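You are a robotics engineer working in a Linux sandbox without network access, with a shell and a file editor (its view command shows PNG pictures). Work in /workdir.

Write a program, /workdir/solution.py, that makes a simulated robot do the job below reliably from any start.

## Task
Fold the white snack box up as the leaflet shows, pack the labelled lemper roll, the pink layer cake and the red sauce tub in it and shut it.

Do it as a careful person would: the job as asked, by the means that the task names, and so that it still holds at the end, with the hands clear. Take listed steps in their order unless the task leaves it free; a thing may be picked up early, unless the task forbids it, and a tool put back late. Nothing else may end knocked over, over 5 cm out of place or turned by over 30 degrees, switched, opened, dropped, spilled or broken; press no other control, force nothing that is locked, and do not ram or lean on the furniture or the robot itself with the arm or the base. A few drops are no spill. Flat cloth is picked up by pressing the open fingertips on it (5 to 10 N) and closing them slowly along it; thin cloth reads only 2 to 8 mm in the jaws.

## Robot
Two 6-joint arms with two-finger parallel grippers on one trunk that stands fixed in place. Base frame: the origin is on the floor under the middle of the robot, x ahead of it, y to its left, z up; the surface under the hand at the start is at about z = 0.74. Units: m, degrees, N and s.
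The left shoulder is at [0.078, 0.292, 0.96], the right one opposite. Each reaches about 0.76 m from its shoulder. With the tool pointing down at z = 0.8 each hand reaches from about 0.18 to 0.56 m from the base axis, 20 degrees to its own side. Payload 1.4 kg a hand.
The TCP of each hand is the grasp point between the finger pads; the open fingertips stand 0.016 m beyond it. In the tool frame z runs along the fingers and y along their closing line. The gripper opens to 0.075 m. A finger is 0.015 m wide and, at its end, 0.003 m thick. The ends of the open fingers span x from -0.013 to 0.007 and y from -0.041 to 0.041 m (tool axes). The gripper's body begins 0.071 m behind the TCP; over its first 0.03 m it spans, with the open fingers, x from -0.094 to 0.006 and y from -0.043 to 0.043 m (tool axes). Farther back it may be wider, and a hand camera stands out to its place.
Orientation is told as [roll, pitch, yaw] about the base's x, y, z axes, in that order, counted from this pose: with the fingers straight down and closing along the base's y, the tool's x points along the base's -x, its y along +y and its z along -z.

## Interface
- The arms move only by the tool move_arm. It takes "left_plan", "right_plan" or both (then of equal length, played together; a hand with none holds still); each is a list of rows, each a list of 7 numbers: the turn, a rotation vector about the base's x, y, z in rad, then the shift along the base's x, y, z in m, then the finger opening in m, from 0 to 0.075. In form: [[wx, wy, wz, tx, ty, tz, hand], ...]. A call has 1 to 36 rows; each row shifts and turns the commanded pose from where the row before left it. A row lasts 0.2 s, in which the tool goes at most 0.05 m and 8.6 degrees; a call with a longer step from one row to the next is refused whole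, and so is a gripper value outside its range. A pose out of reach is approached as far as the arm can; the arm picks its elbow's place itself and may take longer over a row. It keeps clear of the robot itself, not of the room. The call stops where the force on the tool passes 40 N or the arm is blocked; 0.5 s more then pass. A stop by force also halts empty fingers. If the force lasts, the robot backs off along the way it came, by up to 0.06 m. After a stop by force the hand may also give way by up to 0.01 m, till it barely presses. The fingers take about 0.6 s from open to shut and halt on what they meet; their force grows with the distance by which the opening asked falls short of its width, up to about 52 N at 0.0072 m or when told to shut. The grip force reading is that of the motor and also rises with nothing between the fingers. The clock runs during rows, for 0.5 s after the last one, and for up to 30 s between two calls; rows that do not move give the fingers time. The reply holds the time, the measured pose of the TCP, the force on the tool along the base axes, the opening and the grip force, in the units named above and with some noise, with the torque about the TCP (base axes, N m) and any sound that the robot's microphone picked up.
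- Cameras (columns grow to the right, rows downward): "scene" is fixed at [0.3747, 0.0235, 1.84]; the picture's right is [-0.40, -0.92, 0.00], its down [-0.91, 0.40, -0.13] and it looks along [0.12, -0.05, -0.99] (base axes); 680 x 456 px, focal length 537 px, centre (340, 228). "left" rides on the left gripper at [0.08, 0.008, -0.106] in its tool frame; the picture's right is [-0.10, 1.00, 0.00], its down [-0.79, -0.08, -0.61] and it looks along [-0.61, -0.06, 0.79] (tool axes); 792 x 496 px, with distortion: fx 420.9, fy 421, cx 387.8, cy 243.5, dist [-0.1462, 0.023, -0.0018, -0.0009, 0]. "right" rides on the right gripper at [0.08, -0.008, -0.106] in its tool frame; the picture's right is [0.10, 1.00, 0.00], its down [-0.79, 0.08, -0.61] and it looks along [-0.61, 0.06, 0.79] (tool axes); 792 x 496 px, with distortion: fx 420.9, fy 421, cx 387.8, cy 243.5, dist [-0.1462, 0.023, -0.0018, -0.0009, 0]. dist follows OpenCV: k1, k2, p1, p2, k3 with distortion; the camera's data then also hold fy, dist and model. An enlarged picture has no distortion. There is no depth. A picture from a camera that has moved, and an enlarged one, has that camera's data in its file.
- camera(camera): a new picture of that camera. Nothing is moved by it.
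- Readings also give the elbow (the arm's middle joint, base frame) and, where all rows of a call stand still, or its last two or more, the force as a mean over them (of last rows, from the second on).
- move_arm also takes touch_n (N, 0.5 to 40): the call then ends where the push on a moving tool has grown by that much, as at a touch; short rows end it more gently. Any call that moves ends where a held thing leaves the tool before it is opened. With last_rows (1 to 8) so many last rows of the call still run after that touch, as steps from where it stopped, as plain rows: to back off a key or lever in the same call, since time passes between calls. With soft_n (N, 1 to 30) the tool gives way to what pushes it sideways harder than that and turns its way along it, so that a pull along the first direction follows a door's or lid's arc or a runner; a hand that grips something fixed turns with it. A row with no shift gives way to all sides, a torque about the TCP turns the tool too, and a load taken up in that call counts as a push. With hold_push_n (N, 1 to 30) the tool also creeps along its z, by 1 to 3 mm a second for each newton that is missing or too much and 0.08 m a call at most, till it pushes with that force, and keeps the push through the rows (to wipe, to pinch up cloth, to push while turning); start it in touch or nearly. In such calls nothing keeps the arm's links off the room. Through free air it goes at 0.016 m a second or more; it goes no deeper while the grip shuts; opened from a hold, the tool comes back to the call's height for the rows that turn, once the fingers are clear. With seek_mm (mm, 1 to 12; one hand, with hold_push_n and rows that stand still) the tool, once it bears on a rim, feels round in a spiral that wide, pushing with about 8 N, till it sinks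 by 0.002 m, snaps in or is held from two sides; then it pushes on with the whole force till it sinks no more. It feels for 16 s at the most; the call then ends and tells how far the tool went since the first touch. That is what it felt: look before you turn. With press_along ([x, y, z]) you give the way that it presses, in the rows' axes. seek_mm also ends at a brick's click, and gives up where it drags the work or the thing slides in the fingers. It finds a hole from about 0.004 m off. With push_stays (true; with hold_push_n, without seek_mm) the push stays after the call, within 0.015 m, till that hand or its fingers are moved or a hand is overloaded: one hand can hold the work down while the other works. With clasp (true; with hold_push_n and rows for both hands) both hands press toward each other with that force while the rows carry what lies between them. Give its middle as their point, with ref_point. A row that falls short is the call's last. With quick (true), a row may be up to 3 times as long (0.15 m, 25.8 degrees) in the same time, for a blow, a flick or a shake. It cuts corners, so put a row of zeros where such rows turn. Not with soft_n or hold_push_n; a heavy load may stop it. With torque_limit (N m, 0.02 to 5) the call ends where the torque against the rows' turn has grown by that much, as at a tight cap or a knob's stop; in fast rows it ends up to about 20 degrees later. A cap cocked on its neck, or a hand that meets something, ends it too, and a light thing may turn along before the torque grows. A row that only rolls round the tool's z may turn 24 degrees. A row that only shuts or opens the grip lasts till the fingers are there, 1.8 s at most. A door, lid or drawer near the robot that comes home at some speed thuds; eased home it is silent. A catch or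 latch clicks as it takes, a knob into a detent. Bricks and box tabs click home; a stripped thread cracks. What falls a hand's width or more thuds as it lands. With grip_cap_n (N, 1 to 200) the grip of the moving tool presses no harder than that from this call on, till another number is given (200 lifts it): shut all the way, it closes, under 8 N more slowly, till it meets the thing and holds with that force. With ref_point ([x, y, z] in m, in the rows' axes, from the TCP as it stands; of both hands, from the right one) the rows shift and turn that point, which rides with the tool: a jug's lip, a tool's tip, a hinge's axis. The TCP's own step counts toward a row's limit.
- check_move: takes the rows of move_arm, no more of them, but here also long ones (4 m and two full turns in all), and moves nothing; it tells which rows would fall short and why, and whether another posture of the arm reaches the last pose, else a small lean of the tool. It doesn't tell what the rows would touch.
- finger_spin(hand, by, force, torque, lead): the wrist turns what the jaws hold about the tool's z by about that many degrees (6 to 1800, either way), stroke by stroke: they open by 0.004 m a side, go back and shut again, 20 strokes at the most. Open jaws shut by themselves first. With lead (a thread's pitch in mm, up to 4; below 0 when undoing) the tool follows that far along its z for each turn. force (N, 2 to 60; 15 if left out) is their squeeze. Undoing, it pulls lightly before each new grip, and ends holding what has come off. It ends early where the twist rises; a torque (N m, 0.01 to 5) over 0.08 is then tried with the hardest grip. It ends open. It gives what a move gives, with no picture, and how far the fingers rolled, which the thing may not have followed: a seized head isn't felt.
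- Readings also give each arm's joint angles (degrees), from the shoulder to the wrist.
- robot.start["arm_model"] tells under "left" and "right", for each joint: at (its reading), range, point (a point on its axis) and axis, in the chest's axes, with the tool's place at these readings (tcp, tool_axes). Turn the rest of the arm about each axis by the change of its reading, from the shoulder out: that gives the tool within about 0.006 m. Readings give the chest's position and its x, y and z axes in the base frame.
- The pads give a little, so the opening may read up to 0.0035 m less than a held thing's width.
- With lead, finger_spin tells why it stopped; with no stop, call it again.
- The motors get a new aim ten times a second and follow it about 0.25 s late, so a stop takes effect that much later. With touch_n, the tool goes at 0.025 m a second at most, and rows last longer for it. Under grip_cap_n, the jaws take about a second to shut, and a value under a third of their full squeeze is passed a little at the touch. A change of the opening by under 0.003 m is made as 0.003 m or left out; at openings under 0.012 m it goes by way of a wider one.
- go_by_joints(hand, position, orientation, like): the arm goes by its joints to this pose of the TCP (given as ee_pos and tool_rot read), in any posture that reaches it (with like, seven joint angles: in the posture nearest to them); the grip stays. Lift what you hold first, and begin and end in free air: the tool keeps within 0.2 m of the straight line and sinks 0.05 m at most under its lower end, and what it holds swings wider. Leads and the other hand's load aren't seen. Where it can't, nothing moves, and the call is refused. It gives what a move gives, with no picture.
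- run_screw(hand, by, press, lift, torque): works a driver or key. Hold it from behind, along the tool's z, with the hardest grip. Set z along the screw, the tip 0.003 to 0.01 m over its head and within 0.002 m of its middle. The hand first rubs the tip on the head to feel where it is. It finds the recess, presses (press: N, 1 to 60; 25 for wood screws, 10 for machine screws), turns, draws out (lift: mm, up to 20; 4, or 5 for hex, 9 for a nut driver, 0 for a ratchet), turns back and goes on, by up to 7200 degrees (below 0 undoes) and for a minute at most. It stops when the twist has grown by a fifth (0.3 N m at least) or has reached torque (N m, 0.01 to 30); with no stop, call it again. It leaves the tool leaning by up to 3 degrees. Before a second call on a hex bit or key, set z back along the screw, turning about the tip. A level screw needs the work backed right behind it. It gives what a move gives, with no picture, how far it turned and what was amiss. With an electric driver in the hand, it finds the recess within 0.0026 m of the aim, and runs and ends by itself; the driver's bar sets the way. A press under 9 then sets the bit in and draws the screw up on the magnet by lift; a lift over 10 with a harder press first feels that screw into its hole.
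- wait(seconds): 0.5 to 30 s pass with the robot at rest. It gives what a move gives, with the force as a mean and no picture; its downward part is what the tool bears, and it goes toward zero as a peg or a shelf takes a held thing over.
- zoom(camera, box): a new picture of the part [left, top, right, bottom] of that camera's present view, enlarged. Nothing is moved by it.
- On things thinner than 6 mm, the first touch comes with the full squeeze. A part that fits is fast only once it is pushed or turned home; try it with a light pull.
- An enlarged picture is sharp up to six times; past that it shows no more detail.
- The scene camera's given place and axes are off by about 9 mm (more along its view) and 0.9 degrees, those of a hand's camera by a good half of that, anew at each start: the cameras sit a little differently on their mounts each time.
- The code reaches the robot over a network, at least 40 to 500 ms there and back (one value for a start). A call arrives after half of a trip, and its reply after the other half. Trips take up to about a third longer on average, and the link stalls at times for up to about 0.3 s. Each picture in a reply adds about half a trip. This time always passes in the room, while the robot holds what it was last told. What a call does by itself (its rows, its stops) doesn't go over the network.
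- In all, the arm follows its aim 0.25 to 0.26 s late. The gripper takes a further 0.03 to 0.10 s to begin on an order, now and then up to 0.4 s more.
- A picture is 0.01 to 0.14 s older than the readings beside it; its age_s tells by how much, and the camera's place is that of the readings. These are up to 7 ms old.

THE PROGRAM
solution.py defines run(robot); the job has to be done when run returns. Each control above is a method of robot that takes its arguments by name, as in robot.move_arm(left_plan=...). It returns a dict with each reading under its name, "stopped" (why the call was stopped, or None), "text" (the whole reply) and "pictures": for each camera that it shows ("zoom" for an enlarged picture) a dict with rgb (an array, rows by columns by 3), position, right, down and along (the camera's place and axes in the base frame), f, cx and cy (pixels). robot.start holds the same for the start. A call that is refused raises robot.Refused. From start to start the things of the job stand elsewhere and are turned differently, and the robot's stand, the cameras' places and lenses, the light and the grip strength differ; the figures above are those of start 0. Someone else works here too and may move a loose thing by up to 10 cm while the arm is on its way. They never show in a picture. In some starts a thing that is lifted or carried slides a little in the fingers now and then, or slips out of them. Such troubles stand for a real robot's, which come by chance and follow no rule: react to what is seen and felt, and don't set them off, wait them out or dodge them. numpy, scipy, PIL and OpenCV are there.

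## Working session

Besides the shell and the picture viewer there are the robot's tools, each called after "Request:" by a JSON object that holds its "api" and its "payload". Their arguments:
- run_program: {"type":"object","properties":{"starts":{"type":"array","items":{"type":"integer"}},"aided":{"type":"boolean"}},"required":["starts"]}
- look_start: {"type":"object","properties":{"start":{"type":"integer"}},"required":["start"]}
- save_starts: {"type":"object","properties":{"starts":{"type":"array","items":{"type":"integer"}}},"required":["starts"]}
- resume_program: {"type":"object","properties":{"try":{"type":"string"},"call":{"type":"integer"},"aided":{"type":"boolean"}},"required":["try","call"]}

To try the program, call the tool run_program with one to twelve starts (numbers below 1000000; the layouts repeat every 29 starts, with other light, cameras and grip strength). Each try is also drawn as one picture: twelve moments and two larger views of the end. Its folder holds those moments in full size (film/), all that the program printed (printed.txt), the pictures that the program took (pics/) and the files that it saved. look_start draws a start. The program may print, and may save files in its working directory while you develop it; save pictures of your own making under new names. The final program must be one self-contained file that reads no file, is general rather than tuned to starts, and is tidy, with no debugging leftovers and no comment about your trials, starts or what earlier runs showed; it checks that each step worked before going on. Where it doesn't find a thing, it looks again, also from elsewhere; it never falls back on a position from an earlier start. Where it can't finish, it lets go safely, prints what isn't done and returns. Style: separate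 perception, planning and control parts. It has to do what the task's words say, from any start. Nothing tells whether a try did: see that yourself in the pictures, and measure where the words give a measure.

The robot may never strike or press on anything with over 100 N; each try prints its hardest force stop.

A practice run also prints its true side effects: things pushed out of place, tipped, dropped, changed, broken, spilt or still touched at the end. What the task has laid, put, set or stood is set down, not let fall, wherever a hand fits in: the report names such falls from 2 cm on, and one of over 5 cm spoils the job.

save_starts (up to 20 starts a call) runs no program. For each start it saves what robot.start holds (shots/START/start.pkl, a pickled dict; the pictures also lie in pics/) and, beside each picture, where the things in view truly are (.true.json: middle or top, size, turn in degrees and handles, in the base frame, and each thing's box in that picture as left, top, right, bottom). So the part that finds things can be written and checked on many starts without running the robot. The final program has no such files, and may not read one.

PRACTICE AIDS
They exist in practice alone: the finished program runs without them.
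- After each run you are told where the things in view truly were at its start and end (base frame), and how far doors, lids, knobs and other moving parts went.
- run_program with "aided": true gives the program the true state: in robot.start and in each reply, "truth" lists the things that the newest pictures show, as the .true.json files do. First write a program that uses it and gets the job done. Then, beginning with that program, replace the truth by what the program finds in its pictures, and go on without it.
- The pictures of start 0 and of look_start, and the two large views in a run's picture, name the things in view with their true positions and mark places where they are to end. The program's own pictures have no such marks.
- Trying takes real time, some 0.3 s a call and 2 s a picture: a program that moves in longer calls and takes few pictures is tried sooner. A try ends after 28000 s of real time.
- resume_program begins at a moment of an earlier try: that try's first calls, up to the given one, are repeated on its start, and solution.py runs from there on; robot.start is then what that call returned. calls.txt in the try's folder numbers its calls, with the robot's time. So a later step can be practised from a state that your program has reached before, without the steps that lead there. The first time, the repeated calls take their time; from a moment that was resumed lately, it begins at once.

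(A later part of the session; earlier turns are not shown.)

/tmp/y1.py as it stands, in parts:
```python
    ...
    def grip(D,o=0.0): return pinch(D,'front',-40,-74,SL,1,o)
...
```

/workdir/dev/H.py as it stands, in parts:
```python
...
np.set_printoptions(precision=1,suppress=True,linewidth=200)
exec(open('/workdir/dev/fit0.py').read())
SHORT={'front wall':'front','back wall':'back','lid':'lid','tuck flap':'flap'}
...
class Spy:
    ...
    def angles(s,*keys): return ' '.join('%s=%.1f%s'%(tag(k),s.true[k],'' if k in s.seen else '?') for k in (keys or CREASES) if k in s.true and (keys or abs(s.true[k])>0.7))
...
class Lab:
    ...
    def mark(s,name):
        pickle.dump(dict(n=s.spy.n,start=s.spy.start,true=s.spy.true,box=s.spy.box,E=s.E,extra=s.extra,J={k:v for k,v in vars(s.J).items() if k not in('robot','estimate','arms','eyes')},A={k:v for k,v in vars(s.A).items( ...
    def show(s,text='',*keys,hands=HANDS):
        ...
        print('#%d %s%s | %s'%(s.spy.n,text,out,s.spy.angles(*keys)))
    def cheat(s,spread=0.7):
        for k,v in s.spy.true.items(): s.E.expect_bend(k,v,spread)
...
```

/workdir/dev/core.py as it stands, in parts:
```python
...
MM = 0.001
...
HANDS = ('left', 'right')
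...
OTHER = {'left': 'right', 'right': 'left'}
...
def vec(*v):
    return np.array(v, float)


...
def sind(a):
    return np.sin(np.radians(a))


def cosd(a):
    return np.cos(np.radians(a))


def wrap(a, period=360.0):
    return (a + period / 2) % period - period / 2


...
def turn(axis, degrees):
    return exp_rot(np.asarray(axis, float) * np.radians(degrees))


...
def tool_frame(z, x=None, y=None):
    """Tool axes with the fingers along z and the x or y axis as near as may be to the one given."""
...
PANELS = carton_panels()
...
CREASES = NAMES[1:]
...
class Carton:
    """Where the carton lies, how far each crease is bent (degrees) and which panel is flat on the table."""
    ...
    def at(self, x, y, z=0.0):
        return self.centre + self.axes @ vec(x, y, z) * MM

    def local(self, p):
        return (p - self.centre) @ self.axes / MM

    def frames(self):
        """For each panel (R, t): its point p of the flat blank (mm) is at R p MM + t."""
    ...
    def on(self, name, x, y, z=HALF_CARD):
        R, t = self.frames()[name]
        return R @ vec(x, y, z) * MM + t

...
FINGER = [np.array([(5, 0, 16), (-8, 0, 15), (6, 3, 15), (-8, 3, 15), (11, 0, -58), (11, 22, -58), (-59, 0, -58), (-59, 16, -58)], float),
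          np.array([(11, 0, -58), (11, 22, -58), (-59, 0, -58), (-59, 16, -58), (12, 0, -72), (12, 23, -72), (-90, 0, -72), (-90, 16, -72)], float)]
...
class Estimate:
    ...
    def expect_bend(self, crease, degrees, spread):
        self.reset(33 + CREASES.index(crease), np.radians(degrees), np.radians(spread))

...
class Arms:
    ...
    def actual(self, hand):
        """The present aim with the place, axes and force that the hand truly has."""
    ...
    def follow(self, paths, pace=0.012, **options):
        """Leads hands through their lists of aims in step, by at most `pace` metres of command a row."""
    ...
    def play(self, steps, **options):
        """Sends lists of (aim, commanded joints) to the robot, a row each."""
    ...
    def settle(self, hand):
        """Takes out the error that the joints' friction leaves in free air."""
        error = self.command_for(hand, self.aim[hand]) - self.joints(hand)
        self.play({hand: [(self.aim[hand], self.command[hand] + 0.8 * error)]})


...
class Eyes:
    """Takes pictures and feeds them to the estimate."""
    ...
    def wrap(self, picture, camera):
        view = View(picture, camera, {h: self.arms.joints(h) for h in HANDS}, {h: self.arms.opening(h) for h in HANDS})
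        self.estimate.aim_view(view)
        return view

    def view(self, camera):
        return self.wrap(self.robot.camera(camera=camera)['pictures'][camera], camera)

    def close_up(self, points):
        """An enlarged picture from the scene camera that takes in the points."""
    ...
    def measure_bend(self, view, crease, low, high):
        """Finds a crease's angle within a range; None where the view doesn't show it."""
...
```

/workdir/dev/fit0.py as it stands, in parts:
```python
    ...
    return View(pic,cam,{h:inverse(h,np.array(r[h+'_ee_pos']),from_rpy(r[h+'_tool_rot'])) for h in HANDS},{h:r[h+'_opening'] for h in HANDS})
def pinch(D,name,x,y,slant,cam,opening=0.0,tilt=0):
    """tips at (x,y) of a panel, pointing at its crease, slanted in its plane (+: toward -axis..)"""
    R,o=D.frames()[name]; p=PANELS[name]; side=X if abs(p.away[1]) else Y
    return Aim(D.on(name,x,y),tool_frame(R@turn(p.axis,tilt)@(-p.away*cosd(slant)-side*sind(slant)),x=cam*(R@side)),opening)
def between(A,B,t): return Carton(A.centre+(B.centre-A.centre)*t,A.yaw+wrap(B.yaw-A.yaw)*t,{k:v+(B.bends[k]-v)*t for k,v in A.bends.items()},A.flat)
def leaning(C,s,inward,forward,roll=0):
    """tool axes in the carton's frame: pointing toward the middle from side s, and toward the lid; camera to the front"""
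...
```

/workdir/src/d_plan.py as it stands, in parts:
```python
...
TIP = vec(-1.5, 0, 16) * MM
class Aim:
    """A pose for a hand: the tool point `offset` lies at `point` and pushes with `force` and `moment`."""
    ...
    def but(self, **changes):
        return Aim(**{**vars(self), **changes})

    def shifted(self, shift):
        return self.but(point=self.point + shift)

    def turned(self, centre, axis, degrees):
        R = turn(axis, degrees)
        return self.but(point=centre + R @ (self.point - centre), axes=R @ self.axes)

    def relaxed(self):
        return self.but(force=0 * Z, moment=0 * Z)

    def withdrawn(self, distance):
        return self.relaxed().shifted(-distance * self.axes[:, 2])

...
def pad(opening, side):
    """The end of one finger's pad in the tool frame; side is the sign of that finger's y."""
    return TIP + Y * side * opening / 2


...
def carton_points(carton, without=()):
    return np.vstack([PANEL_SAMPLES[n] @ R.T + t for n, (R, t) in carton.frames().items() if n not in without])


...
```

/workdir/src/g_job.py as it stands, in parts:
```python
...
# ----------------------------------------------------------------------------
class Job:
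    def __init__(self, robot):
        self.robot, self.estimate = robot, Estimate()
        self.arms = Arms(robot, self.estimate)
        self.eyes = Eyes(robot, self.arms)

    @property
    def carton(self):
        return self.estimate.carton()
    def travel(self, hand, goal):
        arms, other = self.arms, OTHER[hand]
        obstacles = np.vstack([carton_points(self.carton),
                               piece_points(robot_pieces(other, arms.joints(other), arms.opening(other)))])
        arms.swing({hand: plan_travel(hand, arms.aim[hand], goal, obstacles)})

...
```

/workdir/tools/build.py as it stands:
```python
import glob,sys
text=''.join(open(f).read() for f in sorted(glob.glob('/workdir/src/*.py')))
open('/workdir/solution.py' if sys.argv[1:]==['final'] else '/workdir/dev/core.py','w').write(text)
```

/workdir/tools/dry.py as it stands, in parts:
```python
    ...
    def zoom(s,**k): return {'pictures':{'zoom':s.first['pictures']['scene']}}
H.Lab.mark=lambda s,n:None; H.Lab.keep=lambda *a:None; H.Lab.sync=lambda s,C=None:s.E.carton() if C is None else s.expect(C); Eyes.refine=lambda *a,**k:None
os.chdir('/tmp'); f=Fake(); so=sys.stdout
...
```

```bash
cd /workdir
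python3 - <<'E'
s=open('src/d_plan.py').read()
s+='''

def pinch(carton, name, x, y, slant, camera, opening=0.0, tilt=0.0):
    """Fingertips on a panel's point (x, y), pointing at its crease, slanted in its plane and tilted out of it."""
    R, panel = carton.frames()[name][0], PANELS[name]
    side = X if panel.away[1] else Y
    along = R @ turn(panel.axis, tilt) @ (-panel.away * cosd(slant) - side * sind(slant))
    return Aim(carton.on(name, x, y), tool_frame(along, x=camera * (R @ side)), opening)


def wall_hold(carton, side):
    """The hand of one side has the front wall near that end."""
    return pinch(carton, 'front', side * 65, -72, side * 30, side)


def leaning(carton, side, inward, forward, roll=0.0):
    """Tool axes for a hand that comes from one side and from the front; unrolled, its camera is at the front."""
    along = carton.axes @ vec(-side * np.tan(np.radians(inward)), np.tan(np.radians(forward)), -1)
    return tool_frame(along, x=carton.axes @ vec(side * sind(roll), -cosd(roll), 0))


FINGER_RIBS = np.vstack([np.linspace(FINGER[0][i], FINGER[0][j], 38) for i, j in ((0, 4), (2, 5), (1, 6), (3, 7))]) * MM


def touch(carton, name, x, y, axes, force, opening=0.0, offset=TIP):
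    """The fingers lie against a panel's outer face, their tip over its point (x, y), and push."""
    R, t = carton.frames()[name]
    aim = Aim(carton.on(name, x, y, 0), axes, opening, offset, force * R[:, 2])
    ribs = FINGER_RIBS + Y * opening / 2
    ribs = ((np.vstack([ribs, ribs * vec(1, -1, 1)]) - offset) @ axes.T + aim.point - t) @ R / MM
    hull = PANELS[name].hull.astype(np.float32)
    depth = max([0] + [z for u, v, z in ribs if cv2.pointPolygonTest(hull, (float(u), float(v)), False) >= 0])
    return aim.shifted(-depth * MM * R[:, 2])


def with_run_out(aims, before, after, back):
    """A stroke with a way in, a second's rest at its end and a way out."""
    end = aims[-1].relaxed()
    return [aims[0].relaxed().shifted(before)] + aims + aims[-1:] * 5 + [end, end.shifted(after), end.shifted(after).withdrawn(back)]


def plan_front_ear(carton, side):
    """An ear springs back by almost half, so it is pushed round till it lies on its wall."""
    ear, back = ('front ear', side), carton.axes[:, 1]
    aims = [touch(carton.bent({ear: t}), ear, side * 127, -89.5, leaning(carton, side, 30, 15), 3.3)
            for t in (0, 30, 60, 90, 120, 150, 174)]
    return with_run_out(aims, -0.012 * back, 0.01 * back, 0.08)


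def plan_back_ear(carton, side):
    """The back wall is not held: it follows the finger forward and then backward."""
    ear, back = ('back ear', side), carton.axes[:, 1]
    stations = ((0, carton.bends['back'], 46, 28), (20, 85, 46, 30), (55, 88, 44, 34), (90, 85, 40, 40),
                (120, 78, 37, 40), (145, 70, 34, 41), (170, 62, 32, 42))
    aims = [touch(carton.bent({ear: t, 'back': wall}), ear, side * 133, 83.5, leaning(carton, side, inward, forward, -21), 2.8)
            for t, wall, inward, forward in stations]
    return with_run_out(aims, 0.008 * back, -0.01 * back, 0.08)


def plan_righting(carton, side):
    """A push from behind on the lid's wing sets the back wall upright."""
    aims = [touch(carton.bent({'back': t}), ('wing', side), side * 122, 178, leaning(carton, side, 55, 22, -20), force)
            for t, force in ((38, 0), (55, 0.4), (70, 0.7), (82, 1.0), (92, 1.5))]
    out = side * carton.axes[:, 0]
    return [aims[0].shifted(0.05 * out)] + aims + [aims[3].relaxed()] + [aims[2].relaxed().shifted(d * out) for d in (0.02, 0.05)]


def ears_hold(carton, side, height, opening=0.0):
    """The pads lie across the gap between a side's two ears."""
    return Aim(carton.at(side * 95, 9 + 0.15 * (height - 3), height), leaning(carton, side, 0, 40), opening)


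def plan_side_wall(carton, side):
    """The leading finger, hooked under the free edge, raises the outer wall and lays the inner wall over level."""
    stations = ((14, 0, 48, 8, 48, 0, 1.0, 0.8), (25, 0, 47, 10, 45, 0, 1.9, 1.2), (42, 0, 43, 15, 42, 0, 1.9, 0.6),
                (65, 0, 35, 22, 42, 0, 1.9, 0), (90, 0, 22, 28, 44, 0, 2.5, 0), (90, 30, 12, 31, 46, 0, 4.5, 0),
                (90, 60, 5, 31, 44, 0.036, 4.5, -0.5), (90, 88, 0, 31, 40, 0.072, 4.5, -1.2))
    aims, inner = [], ('inner', side)
    for outer, rim, inward, forward, reach, opening, push, drag in stations:
        bent, axes = carton.bent({('outer', side): outer, ('rim', side): rim, inner: 0}), leaning(carton, side, inward, forward)
        leading = pad(opening, -side * np.sign(axes[:, 1] @ carton.axes[:, 0]))
        aim = touch(bent, inner, side * (170 + reach), 5, axes, push, opening, leading)
        aims.append(aim.but(force=aim.force - drag * side * bent.frames()[inner][0][:, 0]))
    return aims


def side_hold(carton, side, x=95, height=18, opening=0.0):
    """The fingers are astride a side wall."""
    return Aim(carton.at(side * x, 5, height), leaning(carton, side, 0, 31), opening)


def plan_tuck(carton, side):
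    """One finger takes the inner wall down while the other keeps the outer wall upright; then they close."""
    inward = -side * carton.axes[:, 0]
    stations = ((84, 55, 0.072, 4, 1.2), (74, 45, 0.054, 4, 1.5), (74, 32, 0.052, 2.5, 1.5), (75, 18, 0.05, 1.5, 1.5),
                (86, 18, 0.028, 1, 1.5), (95, 18, 0.0, 1, 1.0))
    return [side_hold(carton, side, x, z, opening).but(force=push * inward - press * Z) for x, z, opening, press, push in stations]


def plan_bracing(hold, aims):
    """The holding hand's aims: it takes most of the other hand's level force."""
    forces = [-0.8 * aim.force * vec(1, 1, 0) for aim in aims]
    return [hold.but(force=hold.force + f, moment=hold.moment + np.cross((aim.point - hold.point) * vec(1, 1, 0), f))
            for aim, f in zip(aims, forces)]
'''
open('src/d_plan.py','w').write(s)
s=open('src/g_job.py').read()
s+='''
    def note(self, text):
        pass

    def take(self, hand, grip, opening, back, force=25):
        """Comes in along the fingers and shuts them on card."""
        self.travel(hand, grip.but(opening=opening).withdrawn(back))
        self.arms.follow({hand: [grip.relaxed().but(opening=opening)]}, pace=0.02)
        self.arms.follow({hand: [grip.relaxed(), grip]}, grip_cap_n=force)

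    def let_go(self, hand, opening, back):
        aim = self.arms.aim[hand].relaxed()
        self.arms.follow({hand: [aim] + [aim.but(opening=opening)] * 3 + [aim.but(opening=opening).withdrawn(back)]}, pace=0.02)

    def work(self, hand, aims, **options):
        """One hand goes through its aims while the other holds the box against it."""
        holder = OTHER[hand]
        hold = self.arms.aim[holder]
        self.arms.follow({hand: aims + aims[-1:], holder: plan_bracing(hold, aims) + [hold]}, **options)

    def fold_ear(self, ear, side):
        hand, carton = HAND_AT[side], self.carton
        if ear == 'front ear':
            aims = plan_front_ear(carton, side)
            self.travel(hand, aims[0].withdrawn(0.06))
        else:
            aims = plan_back_ear(carton, side)
            self.travel(hand, aims[0].shifted(0.05 * side * carton.axes[:, 0] + 0.01 * Z))
            self.estimate.expect_bend('back', 57, 5)
        self.work(hand, aims)
        self.estimate.expect_bend((ear, side), 93, 5)
        self.note(ear)

    def hold_both_walls(self, side):
        hand, arms = HAND_AT[side], self.arms
        aims = plan_righting(self.carton, side)
        self.travel(hand, aims[0])
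        arms.follow({hand: aims[1:]}, pace=0.015)
        self.estimate.expect_bend('back', 80, 3)
        carton = self.carton
        self.travel(hand, ears_hold(carton, side, 80, 0.04))
        arms.follow({hand: [ears_hold(carton, side, 22, 0.04), ears_hold(carton, side, 22, 0.016)]})
        arms.follow({hand: [ears_hold(carton, side, 22)]}, grip_cap_n=4)
        self.note('ears pinched')
        arms.follow({hand: [ears_hold(carton, side, 3).but(force=-10 * Z)]}, pace=0.005)
        self.note('ears down')
        arms.follow({hand: [arms.aim[hand]] * 2}, grip_cap_n=30)
        for wall in ('front', 'back'):
            self.estimate.expect_bend(wall, 91, 2)

    def roll_side_wall(self, side):
        hand, holder, arms, carton = HAND_AT[side], HAND_AT[-side], self.arms, self.carton
        aims, hold, out = plan_side_wall(carton, side), arms.aim[holder], side * carton.axes[:, 0]
        under = aims[0].relaxed()
        self.travel(hand, under.shifted(0.035 * out + 0.01 * Z))
        arms.follow({holder: [hold.relaxed(), hold.relaxed().turned(carton.at(-150 * side, 0), carton.axes[:, 1], -6 * side)]})
        self.note('tilted')
        arms.follow({hand: [under.shifted(0.03 * out), under]})
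        arms.follow({hand: aims[:1], holder: [hold.relaxed(), hold]})
        self.work(hand, aims[1:])
        self.note('laid over')
        for aim in plan_tuck(carton, side):
            arms.follow({hand: [aim]}, grip_cap_n=25)
            self.note('tuck')
        for crease in ('outer', 'rim', 'inner'):
            self.estimate.expect_bend((crease, side), 90, 2)
'''
s=s.replace("class Job:","HAND_AT = {-1: 'left', 1: 'right'}\n\n\nclass Job:")
open('src/g_job.py','w').write(s)
s=open('dev/fit0.py').read()
s=s[:s.index('def pinch')]+"def between(A,B,t): return Carton(A.centre+(B.centre-A.centre)*t,A.yaw+wrap(B.yaw-A.yaw)*t,{k:v+(B.bends[k]-v)*t for k,v in A.bends.items()},A.flat)\n"
open('dev/fit0.py','w').write(s)
s=open('dev/H.py').read()
s=s.replace("        s.k=0\n","        s.k=0; s.keys=(); s.last={}; s.J.note=s.note\n",1)
s=s.replace("if k not in('robot','estimate','arms','eyes')","if k not in('robot','estimate','arms','eyes','note')")
s=s.replace("    def cheat(","""    def note(s,text):
        ch=[k for k in CREASES if k in s.spy.true and abs(s.spy.true[k]-s.last.get(k,0))>0.6]; s.last.update({k:s.spy.true[k] for k in ch}); C=s.E.carton(); out=''
        for h in HANDS:
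            a=s.A.actual(h); p=C.local(a.point)
            if np.abs(p).max()<260: out+=' %s(%d,%d,%d)F(%.0f,%.0f,%.0f)o%.0f'%(h[0],*p.round(),*(a.force@C.axes),s.A.opening(h)*1e3)
        b=s.spy.box; e='' if not b else ' box d(%.0f,%.0f,%.0f)%s'%(*C.local(np.array(b['centre']))[:2],wrap(b['yaw']-C.yaw),' tilt%d'%b['tilt'] if b['tilt'] else '')
        print('#%d %s%s%s | %s'%(s.spy.n,text,out,e,s.spy.angles(*ch) if ch else ''))
    def cheat(""")
open('dev/H.py','w').write(s)
E
cat > solution.py <<'E'
import sys; sys.path.insert(0,'/workdir/dev')
from H import *
def run(robot):
    L=Lab(robot,'poseA'); A,E,I,J=L.A,L.E,L.I,L.J
    J.fold_ear('back ear',-1); I.view('scene')
    J.take('left',wall_hold(J.carton,-1).but(force=-8*Z),0.03,0.08); J.let_go('right',0.02,0.08); I.view('scene'); J.note('swapped'); L.mark('lefthold')
    J.fold_ear('back ear',1); J.fold_ear('front ear',1); I.view('scene'); L.mark('ears3')
    J.hold_both_walls(1); J.let_go('left',0.02,0.08); I.view('right'); I.view('scene'); J.note('swapped'); L.mark('earsheld')
    J.fold_ear('front ear',-1); I.view('scene'); L.mark('ears4')
    J.roll_side_wall(-1); I.view('left'); L.mark('side1')
    J.let_go('left',0.03,0.09); I.view('scene'); J.note('off')
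E
python3 tools/dry.py
```

```text
dry ok 36 calls 423 rows
```

Request:
{"api": "resume_program", "payload": {"try": "runs/040_start28", "call": 77, "aided": true}}

```text
start 28: the program ran to its end; ended at 289 s after 44 calls; force stops 0; side effects: sb box is still touched; sb box right front ear is still touched; sb box right back ear is still touched; sb box left inner is still touched; picture: runs/046_start28/film.png
truly, at the start (base frame, m): white snack box middle [0.458, -0.008, 0.741], turned 179.0 degrees; labelled lemper roll middle [0.538, 0.311, 0.757], turned -80.0 degrees; white snack box inside top [0.458, -0.012, 0.743], turned 179.0 degrees; pink layer cake middle [0.326, 0.187, 0.751], turned 53.0 degrees; red sauce tub middle [0.518, -0.384, 0.753], turned -85.0 degrees; white snack box right lid wing middle [0.343, -0.192, 0.741], turned to 0.0 degrees (shut 90.0, open 0.0); white snack box right back ear middle [0.334, -0.097, 0.741], turned to 0.0 degrees (shut 90.0, open 0.0); white snack box lid middle [0.454, -0.194, 0.741], turned to -0.0 degrees (shut 90.0, open 0.0); white snack box back wall middle [0.456, -0.102, 0.741], turned to -0.0 degrees (shut 90.0, open 0.0); white snack box tuck flap middle [0.452, -0.283, 0.741], turned to -0.0 degrees (shut 90.0, open 0.0); white snack box right front ear middle [0.338, 0.088, 0.741], turned to -0.0 degrees (shut 90.0, open 0.0); white snack box right outer wall middle [0.327, -0.005, 0.741], turned to 0.0 degrees (shut 90.0, open 0.0); white snack box right wall top middle [0.292, -0.004, 0.741], turned to 0.0 degrees (shut 90.0, open 0.0); white snack box right inner wall middle [0.256, -0.003, 0.741], turned to 0.0 degrees (shut 90.0, open 0.0); white snack box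 left lid wing middle [0.565, -0.197, 0.741], turned to 0.0 degrees (shut 90.0, open 0.0); white snack box front wall middle [0.461, 0.086, 0.741], turned to 0.0 degrees (shut 90.0, open 0.0)
truly, at the end (base frame, m): white snack box middle [0.44, -0.023, 0.741], turned -93.0 degrees; labelled lemper roll middle [0.538, 0.311, 0.757], turned -80.0 degrees; white snack box inside top [0.444, -0.024, 0.743], turned -93.0 degrees; pink layer cake middle [0.327, 0.188, 0.751], turned 55.0 degrees; red sauce tub middle [0.518, -0.384, 0.753], turned -85.0 degrees; white snack box right front ear middle [0.401, -0.116, 0.773], turned to 91.9 degrees (shut 90.0, open 0.0); white snack box right back ear middle [0.468, -0.119, 0.772], turned to 91.8 degrees (shut 90.0, open 0.0); white snack box right outer wall middle [0.434, -0.154, 0.742], turned to 0.6 degrees (shut 90.0, open 0.0); white snack box left inner wall middle [0.447, 0.113, 0.814], turned to 35.5 degrees (shut 90.0, open 0.0); white snack box right wall top middle [0.432, -0.19, 0.742], turned to 0.1 degrees (shut 90.0, open 0.0); white snack box left front ear middle [0.41, 0.072, 0.773], turned to 91.2 degrees (shut 90.0, open 0.0); white snack box left wall top middle [0.448, 0.128, 0.783], turned to 47.4 degrees (shut 90.0, open 0.0); white snack box left outer wall middle [0.446, 0.101, 0.76], turned to 35.4 degrees (shut 90.0, open 0.0); white snack box right inner wall middle [0.43, -0.225, 0.743], turned to -0.1 degrees (shut 90.0, open 0.0); white snack box front wall middle [0.378, -0.02, 0.774], turned to 88.7 degrees (shut 90.0, open 0.0); white snack box back wall middle [0.5, -0.026, 0.774], turned to 92.0 degrees (shut 90.0, open 0.0)
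truly, parts that move: white snack box right lid wing turns from 90 (shut) to 0 (open) degrees: 0 at the start, 0 to 1.5 on the way, 1.5 at the end; white snack box right back ear turns from 90 (shut) to 0 (open) degrees: 0 at the start, -1.5 to 117.6 on the way, 91.8 at the end; white snack box lid turns from 90 (shut) to 0 (open) degrees: -0 at the start, -0 to -0 on the way, -0 at the end; white snack box back wall turns from 90 (shut) to 0 (open) degrees: -0 at the start, -0 to 92.2 on the way, 92 at the end; white snack box tuck flap turns from 90 (shut) to 0 (open) degrees: -0 at the start, -0 to -0 on the way, -0 at the end; white snack box right front ear turns from 90 (shut) to 0 (open) degrees: -0 at the start, -0 to 92.6 on the way, 91.9 at the end; white snack box right outer wall turns from 90 (shut) to 0 (open) degrees: 0 at the start, 0 to 5 on the way, 0.6 at the end; white snack box right wall top turns from 90 (shut) to 0 (open) degrees: 0 at the start, -0.1 to 0.1 on the way, 0.1 at the end
#80 back ear l(-90,5,79)F(-1,-1,2)o0 r(64,-61,13)F(0,-0,-7)o2 box d(2,-2,1) | front=88.4 back=58.7 flap=1.2? fe+=1.3 be+=-1.5? be-=88.8 w-=1.4
#86 swapped l(-64,-61,14)F(0,0,-9)o2 r(107,-67,77)F(1,-0,2)o20 box d(3,-1,-0) | 
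MARK lefthold 86
#89 back ear l(-64,-61,13)F(0,0,-9)o2 r(92,6,79)F(1,-2,2)o0 box d(2,-0,-0) | front=87.3 back=57.8? be+=84.9
#92 front ear l(-65,-61,14)F(0,0,-9)o2 r(104,-49,95)F(1,-0,1)o0 box d(3,-1,-0) | back=58.9? fe+=91.5
MARK ears3 93
#98 ears pinched l(-65,-61,13)F(0,0,-9)o2 r(95,11,22)F(-0,0,-0)o3 box d(3,-1,-0) | back=80.2 fe+=89.1 be+=89.2 w+=1.5?
#99 ears down l(-64,-60,13)F(0,0,-9)o2 r(94,11,10)F(-1,3,-15)o3 box d(3,-1,-0) | front=88.7 back=92.2
#103 swapped l(-105,-66,78)F(-0,-0,2)o20 r(94,11,10)F(-1,3,-15)o2 box d(3,-1,-0) | fe+=89.7
MARK earsheld 103
#106 front ear l(-102,-45,96)F(-1,-0,1)o0 r(93,11,10)F(-1,3,-15)o2 box d(2,-1,-0) | fe-=91.2
MARK ears4 107
#109 tilted l(-254,5,20)F(0,-0,0)o0 r(95,9,9)F(-0,0,-0)o2 box d(2,-1,1) tilt5 | o+=5.0
#112 laid over l(-57,1,73)F(3,1,-7)o72 r(112,14,10)F(-2,2,-15)o3 box d(23,4,-1) | fe+=91.9 be+=91.7 o+=0.7 o-=60.7 r-=83.4 i-=28.8
#113 tuck l(-93,0,73)F(4,6,-16)o72 r(111,14,10)F(-2,2,-15)o3 box d(23,4,-1) | fe-=92.2 r-=78.5 i-=34.6
#114 tuck l(-83,1,71)F(5,8,-20)o53 r(112,14,10)F(-2,2,-14)o3 box d(23,4,-1) | fe-=95.3 be-=90.9 o-=63.1 r-=60.1 i-=55.9
#115 tuck l(-83,1,70)F(6,12,-25)o53 r(112,14,10)F(-2,2,-14)o3 box d(23,5,-1) | fe-=98.2 be-=92.8 o-=64.0 r-=54.7 i-=61.8
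#116 tuck l(-80,1,67)F(6,15,-30)o49 r(112,14,10)F(-2,2,-14)o3 box d(23,5,-1) | fe-=103.3 be-=97.1 o-=65.1 r-=49.9 i-=67.0
#117 tuck l(-73,13,70)F(5,14,-27)o30 r(112,14,10)F(-2,2,-14)o3 box d(23,5,-1) | fe-=104.3 be-=98.3 o-=63.9 r-=61.2 i-=54.5
#118 tuck l(-69,21,72)F(4,13,-24)o10 r(112,14,10)F(-2,2,-14)o3 box d(23,6,-2) | fe-=99.4 be-=97.4 o-=61.0
MARK side1 119
#121 off l(-94,-37,95)F(-0,-1,1)o30 r(112,14,10)F(-2,2,-15)o3 box d(23,6,-2) | fe-=91.2 o-=35.4 r-=47.7 i-=35.5
```

```bash
cd /workdir; cat > solution.py <<'E'
import sys; sys.path.insert(0,'/workdir/dev')
from H import *
def run(robot):
    L=Lab(robot,'ears4'); A,E,I,J=L.A,L.E,L.I,L.J
    def work(hand,aims):
        hold=A.aim[OTHER[hand]]
        for a,b in zip(aims,plan_bracing(hold,aims)):
            A.follow({hand:[a],OTHER[hand]:[b]}); J.note('w %s %s'%(J.carton.local(a.point).round(),a.force@J.carton.axes))
        raise SystemExit
    J.work=work
    J.roll_side_wall(-1)
E
python3 tools/dry.py
```

```text
(no output)
```

Request:
{"api": "resume_program", "payload": {"try": "runs/046_start28", "call": 107, "aided": true}}

```text
start 28: the program ran to its end; ended at 283 s after 11 calls; force stops 0; side effects: sb box is still touched; sb box right front ear is still touched; sb box right back ear is still touched; sb box left inner is still touched; picture: runs/047_start28/film.png
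truly, at the start (base frame, m): white snack box middle [0.458, -0.008, 0.741], turned 179.0 degrees; labelled lemper roll middle [0.538, 0.311, 0.757], turned -80.0 degrees; white snack box inside top [0.458, -0.012, 0.743], turned 179.0 degrees; pink layer cake middle [0.326, 0.187, 0.751], turned 53.0 degrees; red sauce tub middle [0.518, -0.384, 0.753], turned -85.0 degrees; white snack box right lid wing middle [0.343, -0.192, 0.741], turned to 0.0 degrees (shut 90.0, open 0.0); white snack box right back ear middle [0.334, -0.097, 0.741], turned to 0.0 degrees (shut 90.0, open 0.0); white snack box lid middle [0.454, -0.194, 0.741], turned to -0.0 degrees (shut 90.0, open 0.0); white snack box back wall middle [0.456, -0.102, 0.741], turned to -0.0 degrees (shut 90.0, open 0.0); white snack box tuck flap middle [0.452, -0.283, 0.741], turned to -0.0 degrees (shut 90.0, open 0.0); white snack box right front ear middle [0.338, 0.088, 0.741], turned to -0.0 degrees (shut 90.0, open 0.0); white snack box right outer wall middle [0.327, -0.005, 0.741], turned to 0.0 degrees (shut 90.0, open 0.0); white snack box right wall top middle [0.292, -0.004, 0.741], turned to 0.0 degrees (shut 90.0, open 0.0); white snack box right inner wall middle [0.256, -0.003, 0.741], turned to 0.0 degrees (shut 90.0, open 0.0); white snack box left lid wing middle [0.565, -0.197, 0.741], turned to 0.0 degrees (shut 90.0, open 0.0); white snack box front wall middle [0.461, 0.086, 0.741], turned to 0.0 degrees (shut 90.0, open 0.0)
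truly, at the end (base frame, m): white snack box middle [0.437, -0.022, 0.741], turned -92.0 degrees; labelled lemper roll middle [0.538, 0.311, 0.757], turned -80.0 degrees; white snack box inside top [0.441, -0.022, 0.743], turned -92.0 degrees; pink layer cake middle [0.327, 0.188, 0.751], turned 55.0 degrees; red sauce tub middle [0.518, -0.384, 0.753], turned -85.0 degrees; white snack box left wall top middle [0.441, 0.105, 0.801], turned to 87.3 degrees (shut 90.0, open 0.0); white snack box left inner wall middle [0.44, 0.07, 0.806], turned to 23.7 degrees (shut 90.0, open 0.0); white snack box right front ear middle [0.399, -0.114, 0.773], turned to 91.9 degrees (shut 90.0, open 0.0); white snack box right back ear middle [0.467, -0.117, 0.772], turned to 91.7 degrees (shut 90.0, open 0.0); white snack box right outer wall middle [0.433, -0.152, 0.742], turned to 0.6 degrees (shut 90.0, open 0.0); white snack box left outer wall middle [0.441, 0.092, 0.77], turned to 61.6 degrees (shut 90.0, open 0.0); white snack box left front ear middle [0.406, 0.074, 0.773], turned to 91.0 degrees (shut 90.0, open 0.0); white snack box left back ear middle [0.473, 0.073, 0.772], turned to 88.7 degrees (shut 90.0, open 0.0); white snack box right wall top middle [0.432, -0.188, 0.742], turned to 0.1 degrees (shut 90.0, open 0.0); white snack box left lid wing middle [0.497, 0.088, 0.867], turned to 1.4 degrees (shut 90.0, open 0.0); white snack box right inner wall middle [0.431, -0.224, 0.743], turned to -0.1 degrees (shut 90.0, open 0.0)
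truly, parts that move: white snack box right lid wing turns from 90 (shut) to 0 (open) degrees: 0 at the start, 0 to 1.5 on the way, 1.4 at the end; white snack box right back ear turns from 90 (shut) to 0 (open) degrees: 0 at the start, -1.5 to 117.6 on the way, 91.7 at the end; white snack box lid turns from 90 (shut) to 0 (open) degrees: -0 at the start, -0 to -0 on the way, -0 at the end; white snack box back wall turns from 90 (shut) to 0 (open) degrees: -0 at the start, -0 to 92.2 on the way, 92 at the end; white snack box tuck flap turns from 90 (shut) to 0 (open) degrees: -0 at the start, -0 to -0 on the way, -0 at the end; white snack box right front ear turns from 90 (shut) to 0 (open) degrees: -0 at the start, -0 to 92.6 on the way, 91.9 at the end; white snack box right outer wall turns from 90 (shut) to 0 (open) degrees: 0 at the start, 0 to 5.1 on the way, 0.6 at the end; white snack box right wall top turns from 90 (shut) to 0 (open) degrees: 0 at the start, -0.1 to 0.1 on the way, 0.1 at the end
#109 tilted l(-254,5,20)F(0,-0,0)o0 r(95,9,9)F(-0,0,-0)o2 box d(2,-2,1) tilt5 | front=88.7 back=92.1 flap=1.2? fe+=89.8 be+=89.7 o+=5.1 w+=1.5 fe-=91.2? be-=88.7? w-=1.3?
#112 w [-211.    5.   35.] [1.9 0.  1.2] l(-210,7,38)F(2,0,1)o0 r(94,11,10)F(-2,3,-15)o2 box d(4,-0,-0) | o+=0.8 o-=14.3 r-=9.3 i-=8.4
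#113 w [-191.    5.   68.] [ 1.7 -0.   1. ] l(-188,8,72)F(1,-0,0)o0 r(94,11,10)F(-2,3,-15)o2 box d(4,-0,-0) | o-=30.3 r-=11.3 i-=10.4
#114 w [-153.    5.  102.] [1.7 0.  0.8] l(-149,6,104)F(1,-0,1)o0 r(94,11,10)F(-2,3,-15)o2 box d(4,-0,-0) | o-=58.7 r-=7.6 i-=6.8
#115 w [-103.    5.  117.] [2.5 0.  0. ] l(-142,13,111)F(9,0,-2)o0 r(95,11,10)F(-3,3,-15)o3 box d(5,2,-1) tilt2 | o+=1.7 o-=61.3 i-=7.9
#116 w [-77.   5. 115.] [ 3.9  0.  -2.2] l(-145,16,113)F(14,-0,-6)o0 r(99,11,10)F(-4,3,-15)o3 box d(9,3,-1) tilt2 | fe+=90.4 be+=90.5 o-=59.7 r-=9.6 i-=9.7
#117 w [-57.   5.  97.] [ 2.7  0.  -3.6] l(-141,17,105)F(14,1,-11)o34 r(109,12,10)F(-4,3,-15)o3 box d(20,4,-1) | fe+=91.9 be+=91.8 o+=0.6 o-=52.1 r-=18.9 i-=15.3
#118 w [-52.   5.  73.] [ 1.4  0.  -4.5] l(-60,3,73)F(3,1,-6)o72 r(110,12,10)F(-3,3,-15)o3 box d(22,3,-1) | o-=61.6 r-=87.3 i-=23.7
```

```bash
cd /workdir
python3 - <<'E'
s=open('src/g_job.py').read()
a=s.index('    def hold_both_walls'); b=s.index('    def roll_side_wall')
s=s[:a]+'''    def right_back_wall(self, side):
        hand, aims = HAND_AT[side], plan_righting(self.carton, side)
        self.travel(hand, aims[0])
        self.arms.follow({hand: aims[1:]}, pace=0.015)
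        self.estimate.expect_bend('back', 80, 3)
        return self.eyes.measure_bend(self.eyes.close_up(carton_points(self.carton)), 'back', 60, 95) or 80

    def hold_both_walls(self, side):
        """Pinches the two ears of a side together and takes them down till both walls are nearly upright."""
        hand, holder, arms = HAND_AT[side], HAND_AT[-side], self.arms
        lean = self.right_back_wall(side)
        carton = self.carton.bent({'front': lean})
        arms.follow({holder: [wall_hold(carton, -side).but(force=arms.aim[holder].force)]})
        self.travel(hand, ears_hold(carton, side, 80, 0.04))
        low = ears_hold(carton, side, 9, 0.024)
        arms.follow({hand: [ears_hold(carton, side, 25, 0.04), low.but(force=-5 * Z)]})
        floor = arms.actual(hand).point[2]
        self.note('floor')
        grip = low.shifted((floor - low.point[2] + 0.9 * (WALL_ANGLE - lean) * MM) * Z)
        arms.follow({hand: [grip]})
        arms.settle(hand)
        arms.play({hand: [(grip.but(opening=0.0), arms.command[hand])]}, grip_cap_n=5)
        self.note('ears pinched')
        self.let_go(holder, 0.02, 0.08)
        arms.follow({hand: [low.but(opening=0.0, force=-12 * Z)]}, pace=0.005)
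        arms.follow({hand: [arms.aim[hand]] * 2}, grip_cap_n=30)
        self.note('ears down')
        for wall in ('front', 'back'):
            self.estimate.expect_bend(wall, WALL_ANGLE, 2)

'''+s[b:]
s=s.replace("HAND_AT = {-1: 'left', 1: 'right'}\n","HAND_AT = {-1: 'left', 1: 'right'}\nWALL_ANGLE = 87.5\n")
open('src/g_job.py','w').write(s)
s=open('src/d_plan.py').read()
s=s.replace("9 + 0.15 * (height - 3), height","9, height")
open('src/d_plan.py','w').write(s)
s=open('tools/dry.py').read()
s=s.replace("Eyes.refine=lambda *a,**k:None","Eyes.refine=Eyes.measure_bend=lambda *a,**k:None")
open('tools/dry.py','w').write(s)
E
cat > solution.py <<'E'
import sys; sys.path.insert(0,'/workdir/dev')
from H import *
def run(robot):
    L=Lab(robot,'ears3'); A,E,I,J=L.A,L.E,L.I,L.J
    J.hold_both_walls(1); I.view('scene'); L.mark('earsheld')
    J.fold_ear('front ear',-1); I.view('scene'); L.mark('ears4')
    J.roll_side_wall(-1); I.view('left'); L.mark('side1')
    J.let_go('left',0.03,0.09); I.view('scene'); J.note('off')
E
python3 tools/dry.py
```

```text
dry ok 26 calls 233 rows
```

Request:
{"api": "resume_program", "payload": {"try": "runs/046_start28", "call": 93, "aided": true}}

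```text
start 28: the program ran to its end; ended at 297 s after 31 calls; force stops 0; side effects: sb box right front ear is still touched; sb box right back ear is still touched; sb box left inner is still touched; picture: runs/048_start28/film.png
truly, at the start (base frame, m): white snack box middle [0.458, -0.008, 0.741], turned 179.0 degrees; labelled lemper roll middle [0.538, 0.311, 0.757], turned -80.0 degrees; white snack box inside top [0.458, -0.012, 0.743], turned 179.0 degrees; pink layer cake middle [0.326, 0.187, 0.751], turned 53.0 degrees; red sauce tub middle [0.518, -0.384, 0.753], turned -85.0 degrees; white snack box right lid wing middle [0.343, -0.192, 0.741], turned to 0.0 degrees (shut 90.0, open 0.0); white snack box right back ear middle [0.334, -0.097, 0.741], turned to 0.0 degrees (shut 90.0, open 0.0); white snack box lid middle [0.454, -0.194, 0.741], turned to -0.0 degrees (shut 90.0, open 0.0); white snack box back wall middle [0.456, -0.102, 0.741], turned to -0.0 degrees (shut 90.0, open 0.0); white snack box tuck flap middle [0.452, -0.283, 0.741], turned to -0.0 degrees (shut 90.0, open 0.0); white snack box right front ear middle [0.338, 0.088, 0.741], turned to -0.0 degrees (shut 90.0, open 0.0); white snack box right outer wall middle [0.327, -0.005, 0.741], turned to 0.0 degrees (shut 90.0, open 0.0); white snack box right wall top middle [0.292, -0.004, 0.741], turned to 0.0 degrees (shut 90.0, open 0.0); white snack box right inner wall middle [0.256, -0.003, 0.741], turned to 0.0 degrees (shut 90.0, open 0.0); white snack box left lid wing middle [0.565, -0.197, 0.741], turned to 0.0 degrees (shut 90.0, open 0.0); white snack box front wall middle [0.461, 0.086, 0.741], turned to 0.0 degrees (shut 90.0, open 0.0)
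truly, at the end (base frame, m): white snack box middle [0.435, -0.003, 0.742], turned -92.0 degrees; labelled lemper roll middle [0.538, 0.311, 0.757], turned -80.0 degrees; white snack box inside top [0.439, -0.003, 0.743], turned -92.0 degrees; pink layer cake middle [0.327, 0.188, 0.751], turned 55.0 degrees; red sauce tub middle [0.518, -0.384, 0.753], turned -85.0 degrees; white snack box right outer wall middle [0.429, -0.134, 0.742], turned to 0.7 degrees (shut 90.0, open 0.0); white snack box right back ear middle [0.469, -0.1, 0.776], turned to 88.1 degrees (shut 90.0, open 0.0); white snack box right front ear middle [0.385, -0.097, 0.78], turned to 88.0 degrees (shut 90.0, open 0.0); white snack box left inner wall middle [0.439, 0.099, 0.818], turned to 70.8 degrees (shut 90.0, open 0.0); white snack box left front ear middle [0.392, 0.095, 0.78], turned to 87.5 degrees (shut 90.0, open 0.0); white snack box right wall top middle [0.428, -0.17, 0.742], turned to 0.1 degrees (shut 90.0, open 0.0); white snack box left wall top middle [0.44, 0.128, 0.802], turned to 25.2 degrees (shut 90.0, open 0.0); white snack box left outer wall middle [0.439, 0.111, 0.77], turned to 60.3 degrees (shut 90.0, open 0.0); white snack box right inner wall middle [0.427, -0.205, 0.743], turned to -0.1 degrees (shut 90.0, open 0.0); white snack box left back ear middle [0.477, 0.091, 0.776], turned to 88.8 degrees (shut 90.0, open 0.0); white snack box back wall middle [0.5, -0.006, 0.774], turned to 82.4 degrees (shut 90.0, open 0.0)
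truly, parts that move: white snack box right lid wing turns from 90 (shut) to 0 (open) degrees: 0 at the start, 0 to 1.5 on the way, 1.5 at the end; white snack box right back ear turns from 90 (shut) to 0 (open) degrees: 0 at the start, -1.5 to 117.6 on the way, 88.1 at the end; white snack box lid turns from 90 (shut) to 0 (open) degrees: -0 at the start, -0 to -0 on the way, -0 at the end; white snack box back wall turns from 90 (shut) to 0 (open) degrees: -0 at the start, -0 to 82.4 on the way, 82.4 at the end; white snack box tuck flap turns from 90 (shut) to 0 (open) degrees: -0 at the start, -0 to -0 on the way, -0 at the end; white snack box right front ear turns from 90 (shut) to 0 (open) degrees: -0 at the start, -0 to 92.6 on the way, 88 at the end; white snack box right outer wall turns from 90 (shut) to 0 (open) degrees: 0 at the start, 0 to 4.3 on the way, 0.7 at the end; white snack box right wall top turns from 90 (shut) to 0 (open) degrees: 0 at the start, -0.1 to 0.1 on the way, 0.1 at the end
#99 floor l(-63,-62,14)F(0,0,-9)o2 r(99,-1,8)F(-1,4,-10)o24 box d(3,-1,-0) | front=80.2 back=80.3 flap=1.2? fe+=91.5 be+=84.9 w+=1.5? be-=88.7 w-=1.4?
#102 ears pinched l(-63,-62,14)F(0,0,-9)o2 r(95,10,15)F(-0,-0,0)o3 box d(3,-1,-0) | fe+=90.5 be+=90.5
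#105 ears down l(-104,-73,80)F(-0,-1,1)o20 r(93,12,16)F(-0,2,-16)o2 box d(1,2,-2) | front=68.8 back=81.6 fe+=88.6 be+=88.7
MARK earsheld 106
#109 front ear l(-102,-49,96)F(-1,-1,2)o0 r(92,11,16)F(-0,3,-16)o2 box d(1,2,-2) | fe-=92.1
MARK ears4 110
#112 tilted l(-256,6,21)F(1,0,-0)o0 r(97,9,14)F(-0,-0,1)o2 box d(1,1,-2) tilt4 | fe+=87.2 be+=88.0 o+=4.3
#115 laid over l(-38,1,73)F(-1,0,-3)o72 r(94,11,16)F(-1,3,-16)o2 box d(4,2,-2) | fe+=89.4 be+=89.8 o+=0.7 fe-=98.0 be-=92.9 o-=90.7 r-=44.2 i-=49.1
#116 tuck l(-74,1,56)F(-0,1,-5)o72 r(94,11,16)F(-1,3,-16)o2 box d(4,2,-2) | fe-=97.1 be-=104.5 o-=92.0 r-=29.4 i-=79.3
#117 tuck l(-67,3,51)F(1,2,-7)o55 r(94,11,16)F(-1,3,-16)o2 box d(4,2,-2) | fe-=95.4 be-=103.8 r-=21.8 i-=93.9
#118 tuck l(-69,3,50)F(3,6,-13)o54 r(94,11,16)F(-1,3,-16)o2 box d(4,2,-2) | fe-=94.4 be-=101.3 r-=18.4 i-=98.4
#119 tuck l(-71,4,50)F(4,10,-19)o52 r(94,11,15)F(-1,3,-16)o2 box d(4,2,-2) | fe+=88.7 r-=16.1 i-=102.2
#120 tuck l(-73,5,50)F(3,10,-18)o50 r(94,11,15)F(-1,3,-16)o2 box d(4,3,-2) | fe-=92.3 be-=94.9 o-=90.9 r-=15.0 i-=104.4
#121 tuck l(-75,7,51)F(2,10,-18)o47 r(95,11,15)F(-1,2,-16)o2 box d(5,3,-3) | front=69.4 fe-=89.4 be-=89.5 o-=89.6 i-=105.8
MARK side1 122
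#124 off l(-94,-39,94)F(-0,-1,1)o31 r(94,11,15)F(-1,3,-16)o2 box d(3,1,-1) | back=82.4 fe+=88.0 be+=88.1 fe-=87.5 be-=88.8 o-=60.4 r-=25.2 i-=70.8
```

```bash
cd /workdir; cat > solution.py <<'E'
import sys; sys.path.insert(0,'/workdir/dev')
from H import *
def run(robot):
    L=Lab(robot,'ears3'); A,E,I,J=L.A,L.E,L.I,L.J; L.cheat(); C=J.carton; h='right'
    def at(y,z,o,lean=40,x=96.5): return Aim(C.at(x,y,z),leaning(C,1,0,lean),o)
    J.travel(h,at(-15,80,0.03)); A.follow({h:[at(-15,14,0.03)]})
    for y in (-15,-4,2,8,14,20,26):
        A.follow({h:[at(y,14,0.016)]}); A.settle(h); A.play({h:[(at(y,14,0.0),A.command[h])]},grip_cap_n=25); J.note('grip'); print('    opening %.2f'%(A.opening(h)*1e3),A.reading['right_grip_force'])
        A.follow({h:[at(y,14,0.016)]})
    for lean,y in ((48,16),(55,16)):
        A.follow({h:[at(y,42,0.008,lean)]})
        for z in (34,28,22,16,10):
            A.follow({h:[at(y,z,0.008,lean)]}); J.note('down %d %d'%(lean,z))
        I.view(h)
E
python3 tools/dry.py
```

```text
dry ok 42 calls 59 rows
```

Request:
{"api": "resume_program", "payload": {"try": "runs/046_start28", "call": 93, "aided": true}}

```text
start 28: the program ran to its end; ended at 277 s after 44 calls; force stops 0; side effects: sb box front is still touched; sb box right front ear is still touched; sb box right back ear is still touched; picture: runs/049_start28/film.png
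truly, at the start (base frame, m): white snack box middle [0.458, -0.008, 0.741], turned 179.0 degrees; labelled lemper roll middle [0.538, 0.311, 0.757], turned -80.0 degrees; white snack box inside top [0.458, -0.012, 0.743], turned 179.0 degrees; pink layer cake middle [0.326, 0.187, 0.751], turned 53.0 degrees; red sauce tub middle [0.518, -0.384, 0.753], turned -85.0 degrees; white snack box right lid wing middle [0.343, -0.192, 0.741], turned to 0.0 degrees (shut 90.0, open 0.0); white snack box right back ear middle [0.334, -0.097, 0.741], turned to 0.0 degrees (shut 90.0, open 0.0); white snack box lid middle [0.454, -0.194, 0.741], turned to -0.0 degrees (shut 90.0, open 0.0); white snack box back wall middle [0.456, -0.102, 0.741], turned to -0.0 degrees (shut 90.0, open 0.0); white snack box tuck flap middle [0.452, -0.283, 0.741], turned to -0.0 degrees (shut 90.0, open 0.0); white snack box right front ear middle [0.338, 0.088, 0.741], turned to -0.0 degrees (shut 90.0, open 0.0); white snack box right outer wall middle [0.327, -0.005, 0.741], turned to 0.0 degrees (shut 90.0, open 0.0); white snack box right wall top middle [0.292, -0.004, 0.741], turned to 0.0 degrees (shut 90.0, open 0.0); white snack box right inner wall middle [0.256, -0.003, 0.741], turned to 0.0 degrees (shut 90.0, open 0.0); white snack box left lid wing middle [0.565, -0.197, 0.741], turned to 0.0 degrees (shut 90.0, open 0.0); white snack box front wall middle [0.461, 0.086, 0.741], turned to 0.0 degrees (shut 90.0, open 0.0)
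truly, at the end (base frame, m): white snack box middle [0.433, -0.002, 0.742], turned -91.0 degrees; labelled lemper roll middle [0.538, 0.311, 0.757], turned -80.0 degrees; white snack box inside top [0.437, -0.002, 0.743], turned -91.0 degrees; pink layer cake middle [0.327, 0.188, 0.751], turned 55.0 degrees; red sauce tub middle [0.518, -0.384, 0.753], turned -85.0 degrees; white snack box right back ear middle [0.485, -0.099, 0.782], turned to 88.1 degrees (shut 90.0, open 0.0); white snack box right front ear middle [0.397, -0.095, 0.773], turned to 93.9 degrees (shut 90.0, open 0.0); white snack box left front ear middle [0.373, 0.121, 0.773], turned to -0.4 degrees (shut 90.0, open 0.0); white snack box right outer wall middle [0.431, -0.133, 0.742], turned to 0.2 degrees (shut 90.0, open 0.0); white snack box front wall middle [0.371, -0.001, 0.774], turned to 88.9 degrees (shut 90.0, open 0.0); white snack box right wall top middle [0.431, -0.169, 0.742], turned to -0.1 degrees (shut 90.0, open 0.0); white snack box left outer wall middle [0.435, 0.129, 0.742], turned to 0.2 degrees (shut 90.0, open 0.0); white snack box right inner wall middle [0.43, -0.205, 0.742], turned to -0.1 degrees (shut 90.0, open 0.0); white snack box back wall middle [0.511, -0.004, 0.77], turned to 60.2 degrees (shut 90.0, open 0.0); white snack box left back ear middle [0.488, 0.092, 0.782], turned to 88.7 degrees (shut 90.0, open 0.0); white snack box right lid wing middle [0.556, -0.116, 0.851], turned to 0.2 degrees (shut 90.0, open 0.0)
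truly, parts that move: white snack box right lid wing turns from 90 (shut) to 0 (open) degrees: 0 at the start, 0 to 0.2 on the way, 0.2 at the end; white snack box right back ear turns from 90 (shut) to 0 (open) degrees: 0 at the start, 0 to 89.6 on the way, 88.1 at the end; white snack box lid turns from 90 (shut) to 0 (open) degrees: -0 at the start, -0 to -0 on the way, -0 at the end; white snack box back wall turns from 90 (shut) to 0 (open) degrees: -0 at the start, -0 to 60.2 on the way, 60.2 at the end; white snack box tuck flap turns from 90 (shut) to 0 (open) degrees: -0 at the start, -0 to -0 on the way, -0 at the end; white snack box right front ear turns from 90 (shut) to 0 (open) degrees: -0 at the start, -0 to 93.9 on the way, 93.9 at the end; white snack box right outer wall turns from 90 (shut) to 0 (open) degrees: 0 at the start, 0 to 0.2 on the way, 0.2 at the end; white snack box right wall top turns from 90 (shut) to 0 (open) degrees: 0 at the start, -0.1 to 0 on the way, -0.1 at the end
#98 grip l(-65,-61,13)F(0,0,-9)o2 r(94,-11,19)F(-0,2,-4)o2 box d(3,-1,-0) | front=87.6 back=59.4 flap=1.2? fe+=90.5 be+=84.9 be-=88.7 w-=1.4?
    opening 2.40 23.9
#102 grip l(-65,-61,13)F(0,0,-9)o2 r(96,-3,15)F(-0,1,-1)o2 box d(3,-1,-0) | 
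    opening 2.40 25.1
#106 grip l(-65,-61,13)F(0,0,-9)o2 r(96,1,13)F(0,0,-0)o2 box d(3,-1,-0) | fe+=89.3
    opening 2.20 25.1
#110 grip l(-65,-61,13)F(0,0,-9)o2 r(97,8,14)F(-0,1,-1)o2 box d(3,-1,-0) | 
    opening 2.00 24.9
#114 grip l(-64,-61,13)F(0,0,-9)o2 r(97,14,14)F(-0,1,-1)o2 box d(3,-1,-0) | be+=88.8
    opening 2.20 25.3
#118 grip l(-64,-61,13)F(0,0,-9)o2 r(96,19,13)F(-0,1,-1)o2 box d(3,-1,-0) | 
    opening 2.10 25.2
#122 grip l(-64,-61,13)F(0,0,-9)o2 r(96,26,14)F(-0,1,-1)o2 box d(3,-1,-0) | be+=89.6
    opening 2.10 25.6
#125 down 48 34 l(-64,-61,13)F(0,0,-9)o2 r(98,17,36)F(-0,1,-1)o10 box d(3,-1,-0) | be+=84.9
#126 down 48 28 l(-65,-61,13)F(0,0,-9)o2 r(96,15,29)F(-0,1,-1)o13 box d(3,-1,-0) | 
#127 down 48 22 l(-64,-61,13)F(0,0,-9)o2 r(97,17,25)F(-0,1,-1)o10 box d(3,-1,-0) | 
#128 down 48 16 l(-65,-61,13)F(0,0,-9)o2 r(97,17,18)F(-0,1,-1)o8 box d(3,-1,-0) | be+=85.6
#129 down 48 10 l(-64,-61,13)F(0,0,-9)o2 r(95,18,18)F(-1,4,-5)o8 box d(3,-1,-0) | fe+=90.9 be+=86.6
#132 down 55 34 l(-64,-61,13)F(0,0,-9)o2 r(97,17,37)F(-0,1,-1)o8 box d(3,-1,-0) | fe+=88.1 be+=85.1
#133 down 55 28 l(-64,-61,13)F(0,0,-9)o2 r(97,17,29)F(0,-0,0)o7 box d(3,-1,-0) | 
#134 down 55 22 l(-64,-61,13)F(0,0,-9)o2 r(96,18,26)F(-0,1,-1)o8 box d(3,-1,-0) | back=60.1 be+=85.7
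#135 down 55 16 l(-65,-61,13)F(0,0,-9)o2 r(96,22,28)F(-1,3,-4)o8 box d(3,-1,-0) | front=88.2 fe+=92.3 be+=87.5
#136 down 55 10 l(-65,-60,13)F(0,0,-9)o2 r(93,24,28)F(-1,6,-8)o8 box d(2,-1,-0) | front=88.9 fe+=93.9
```

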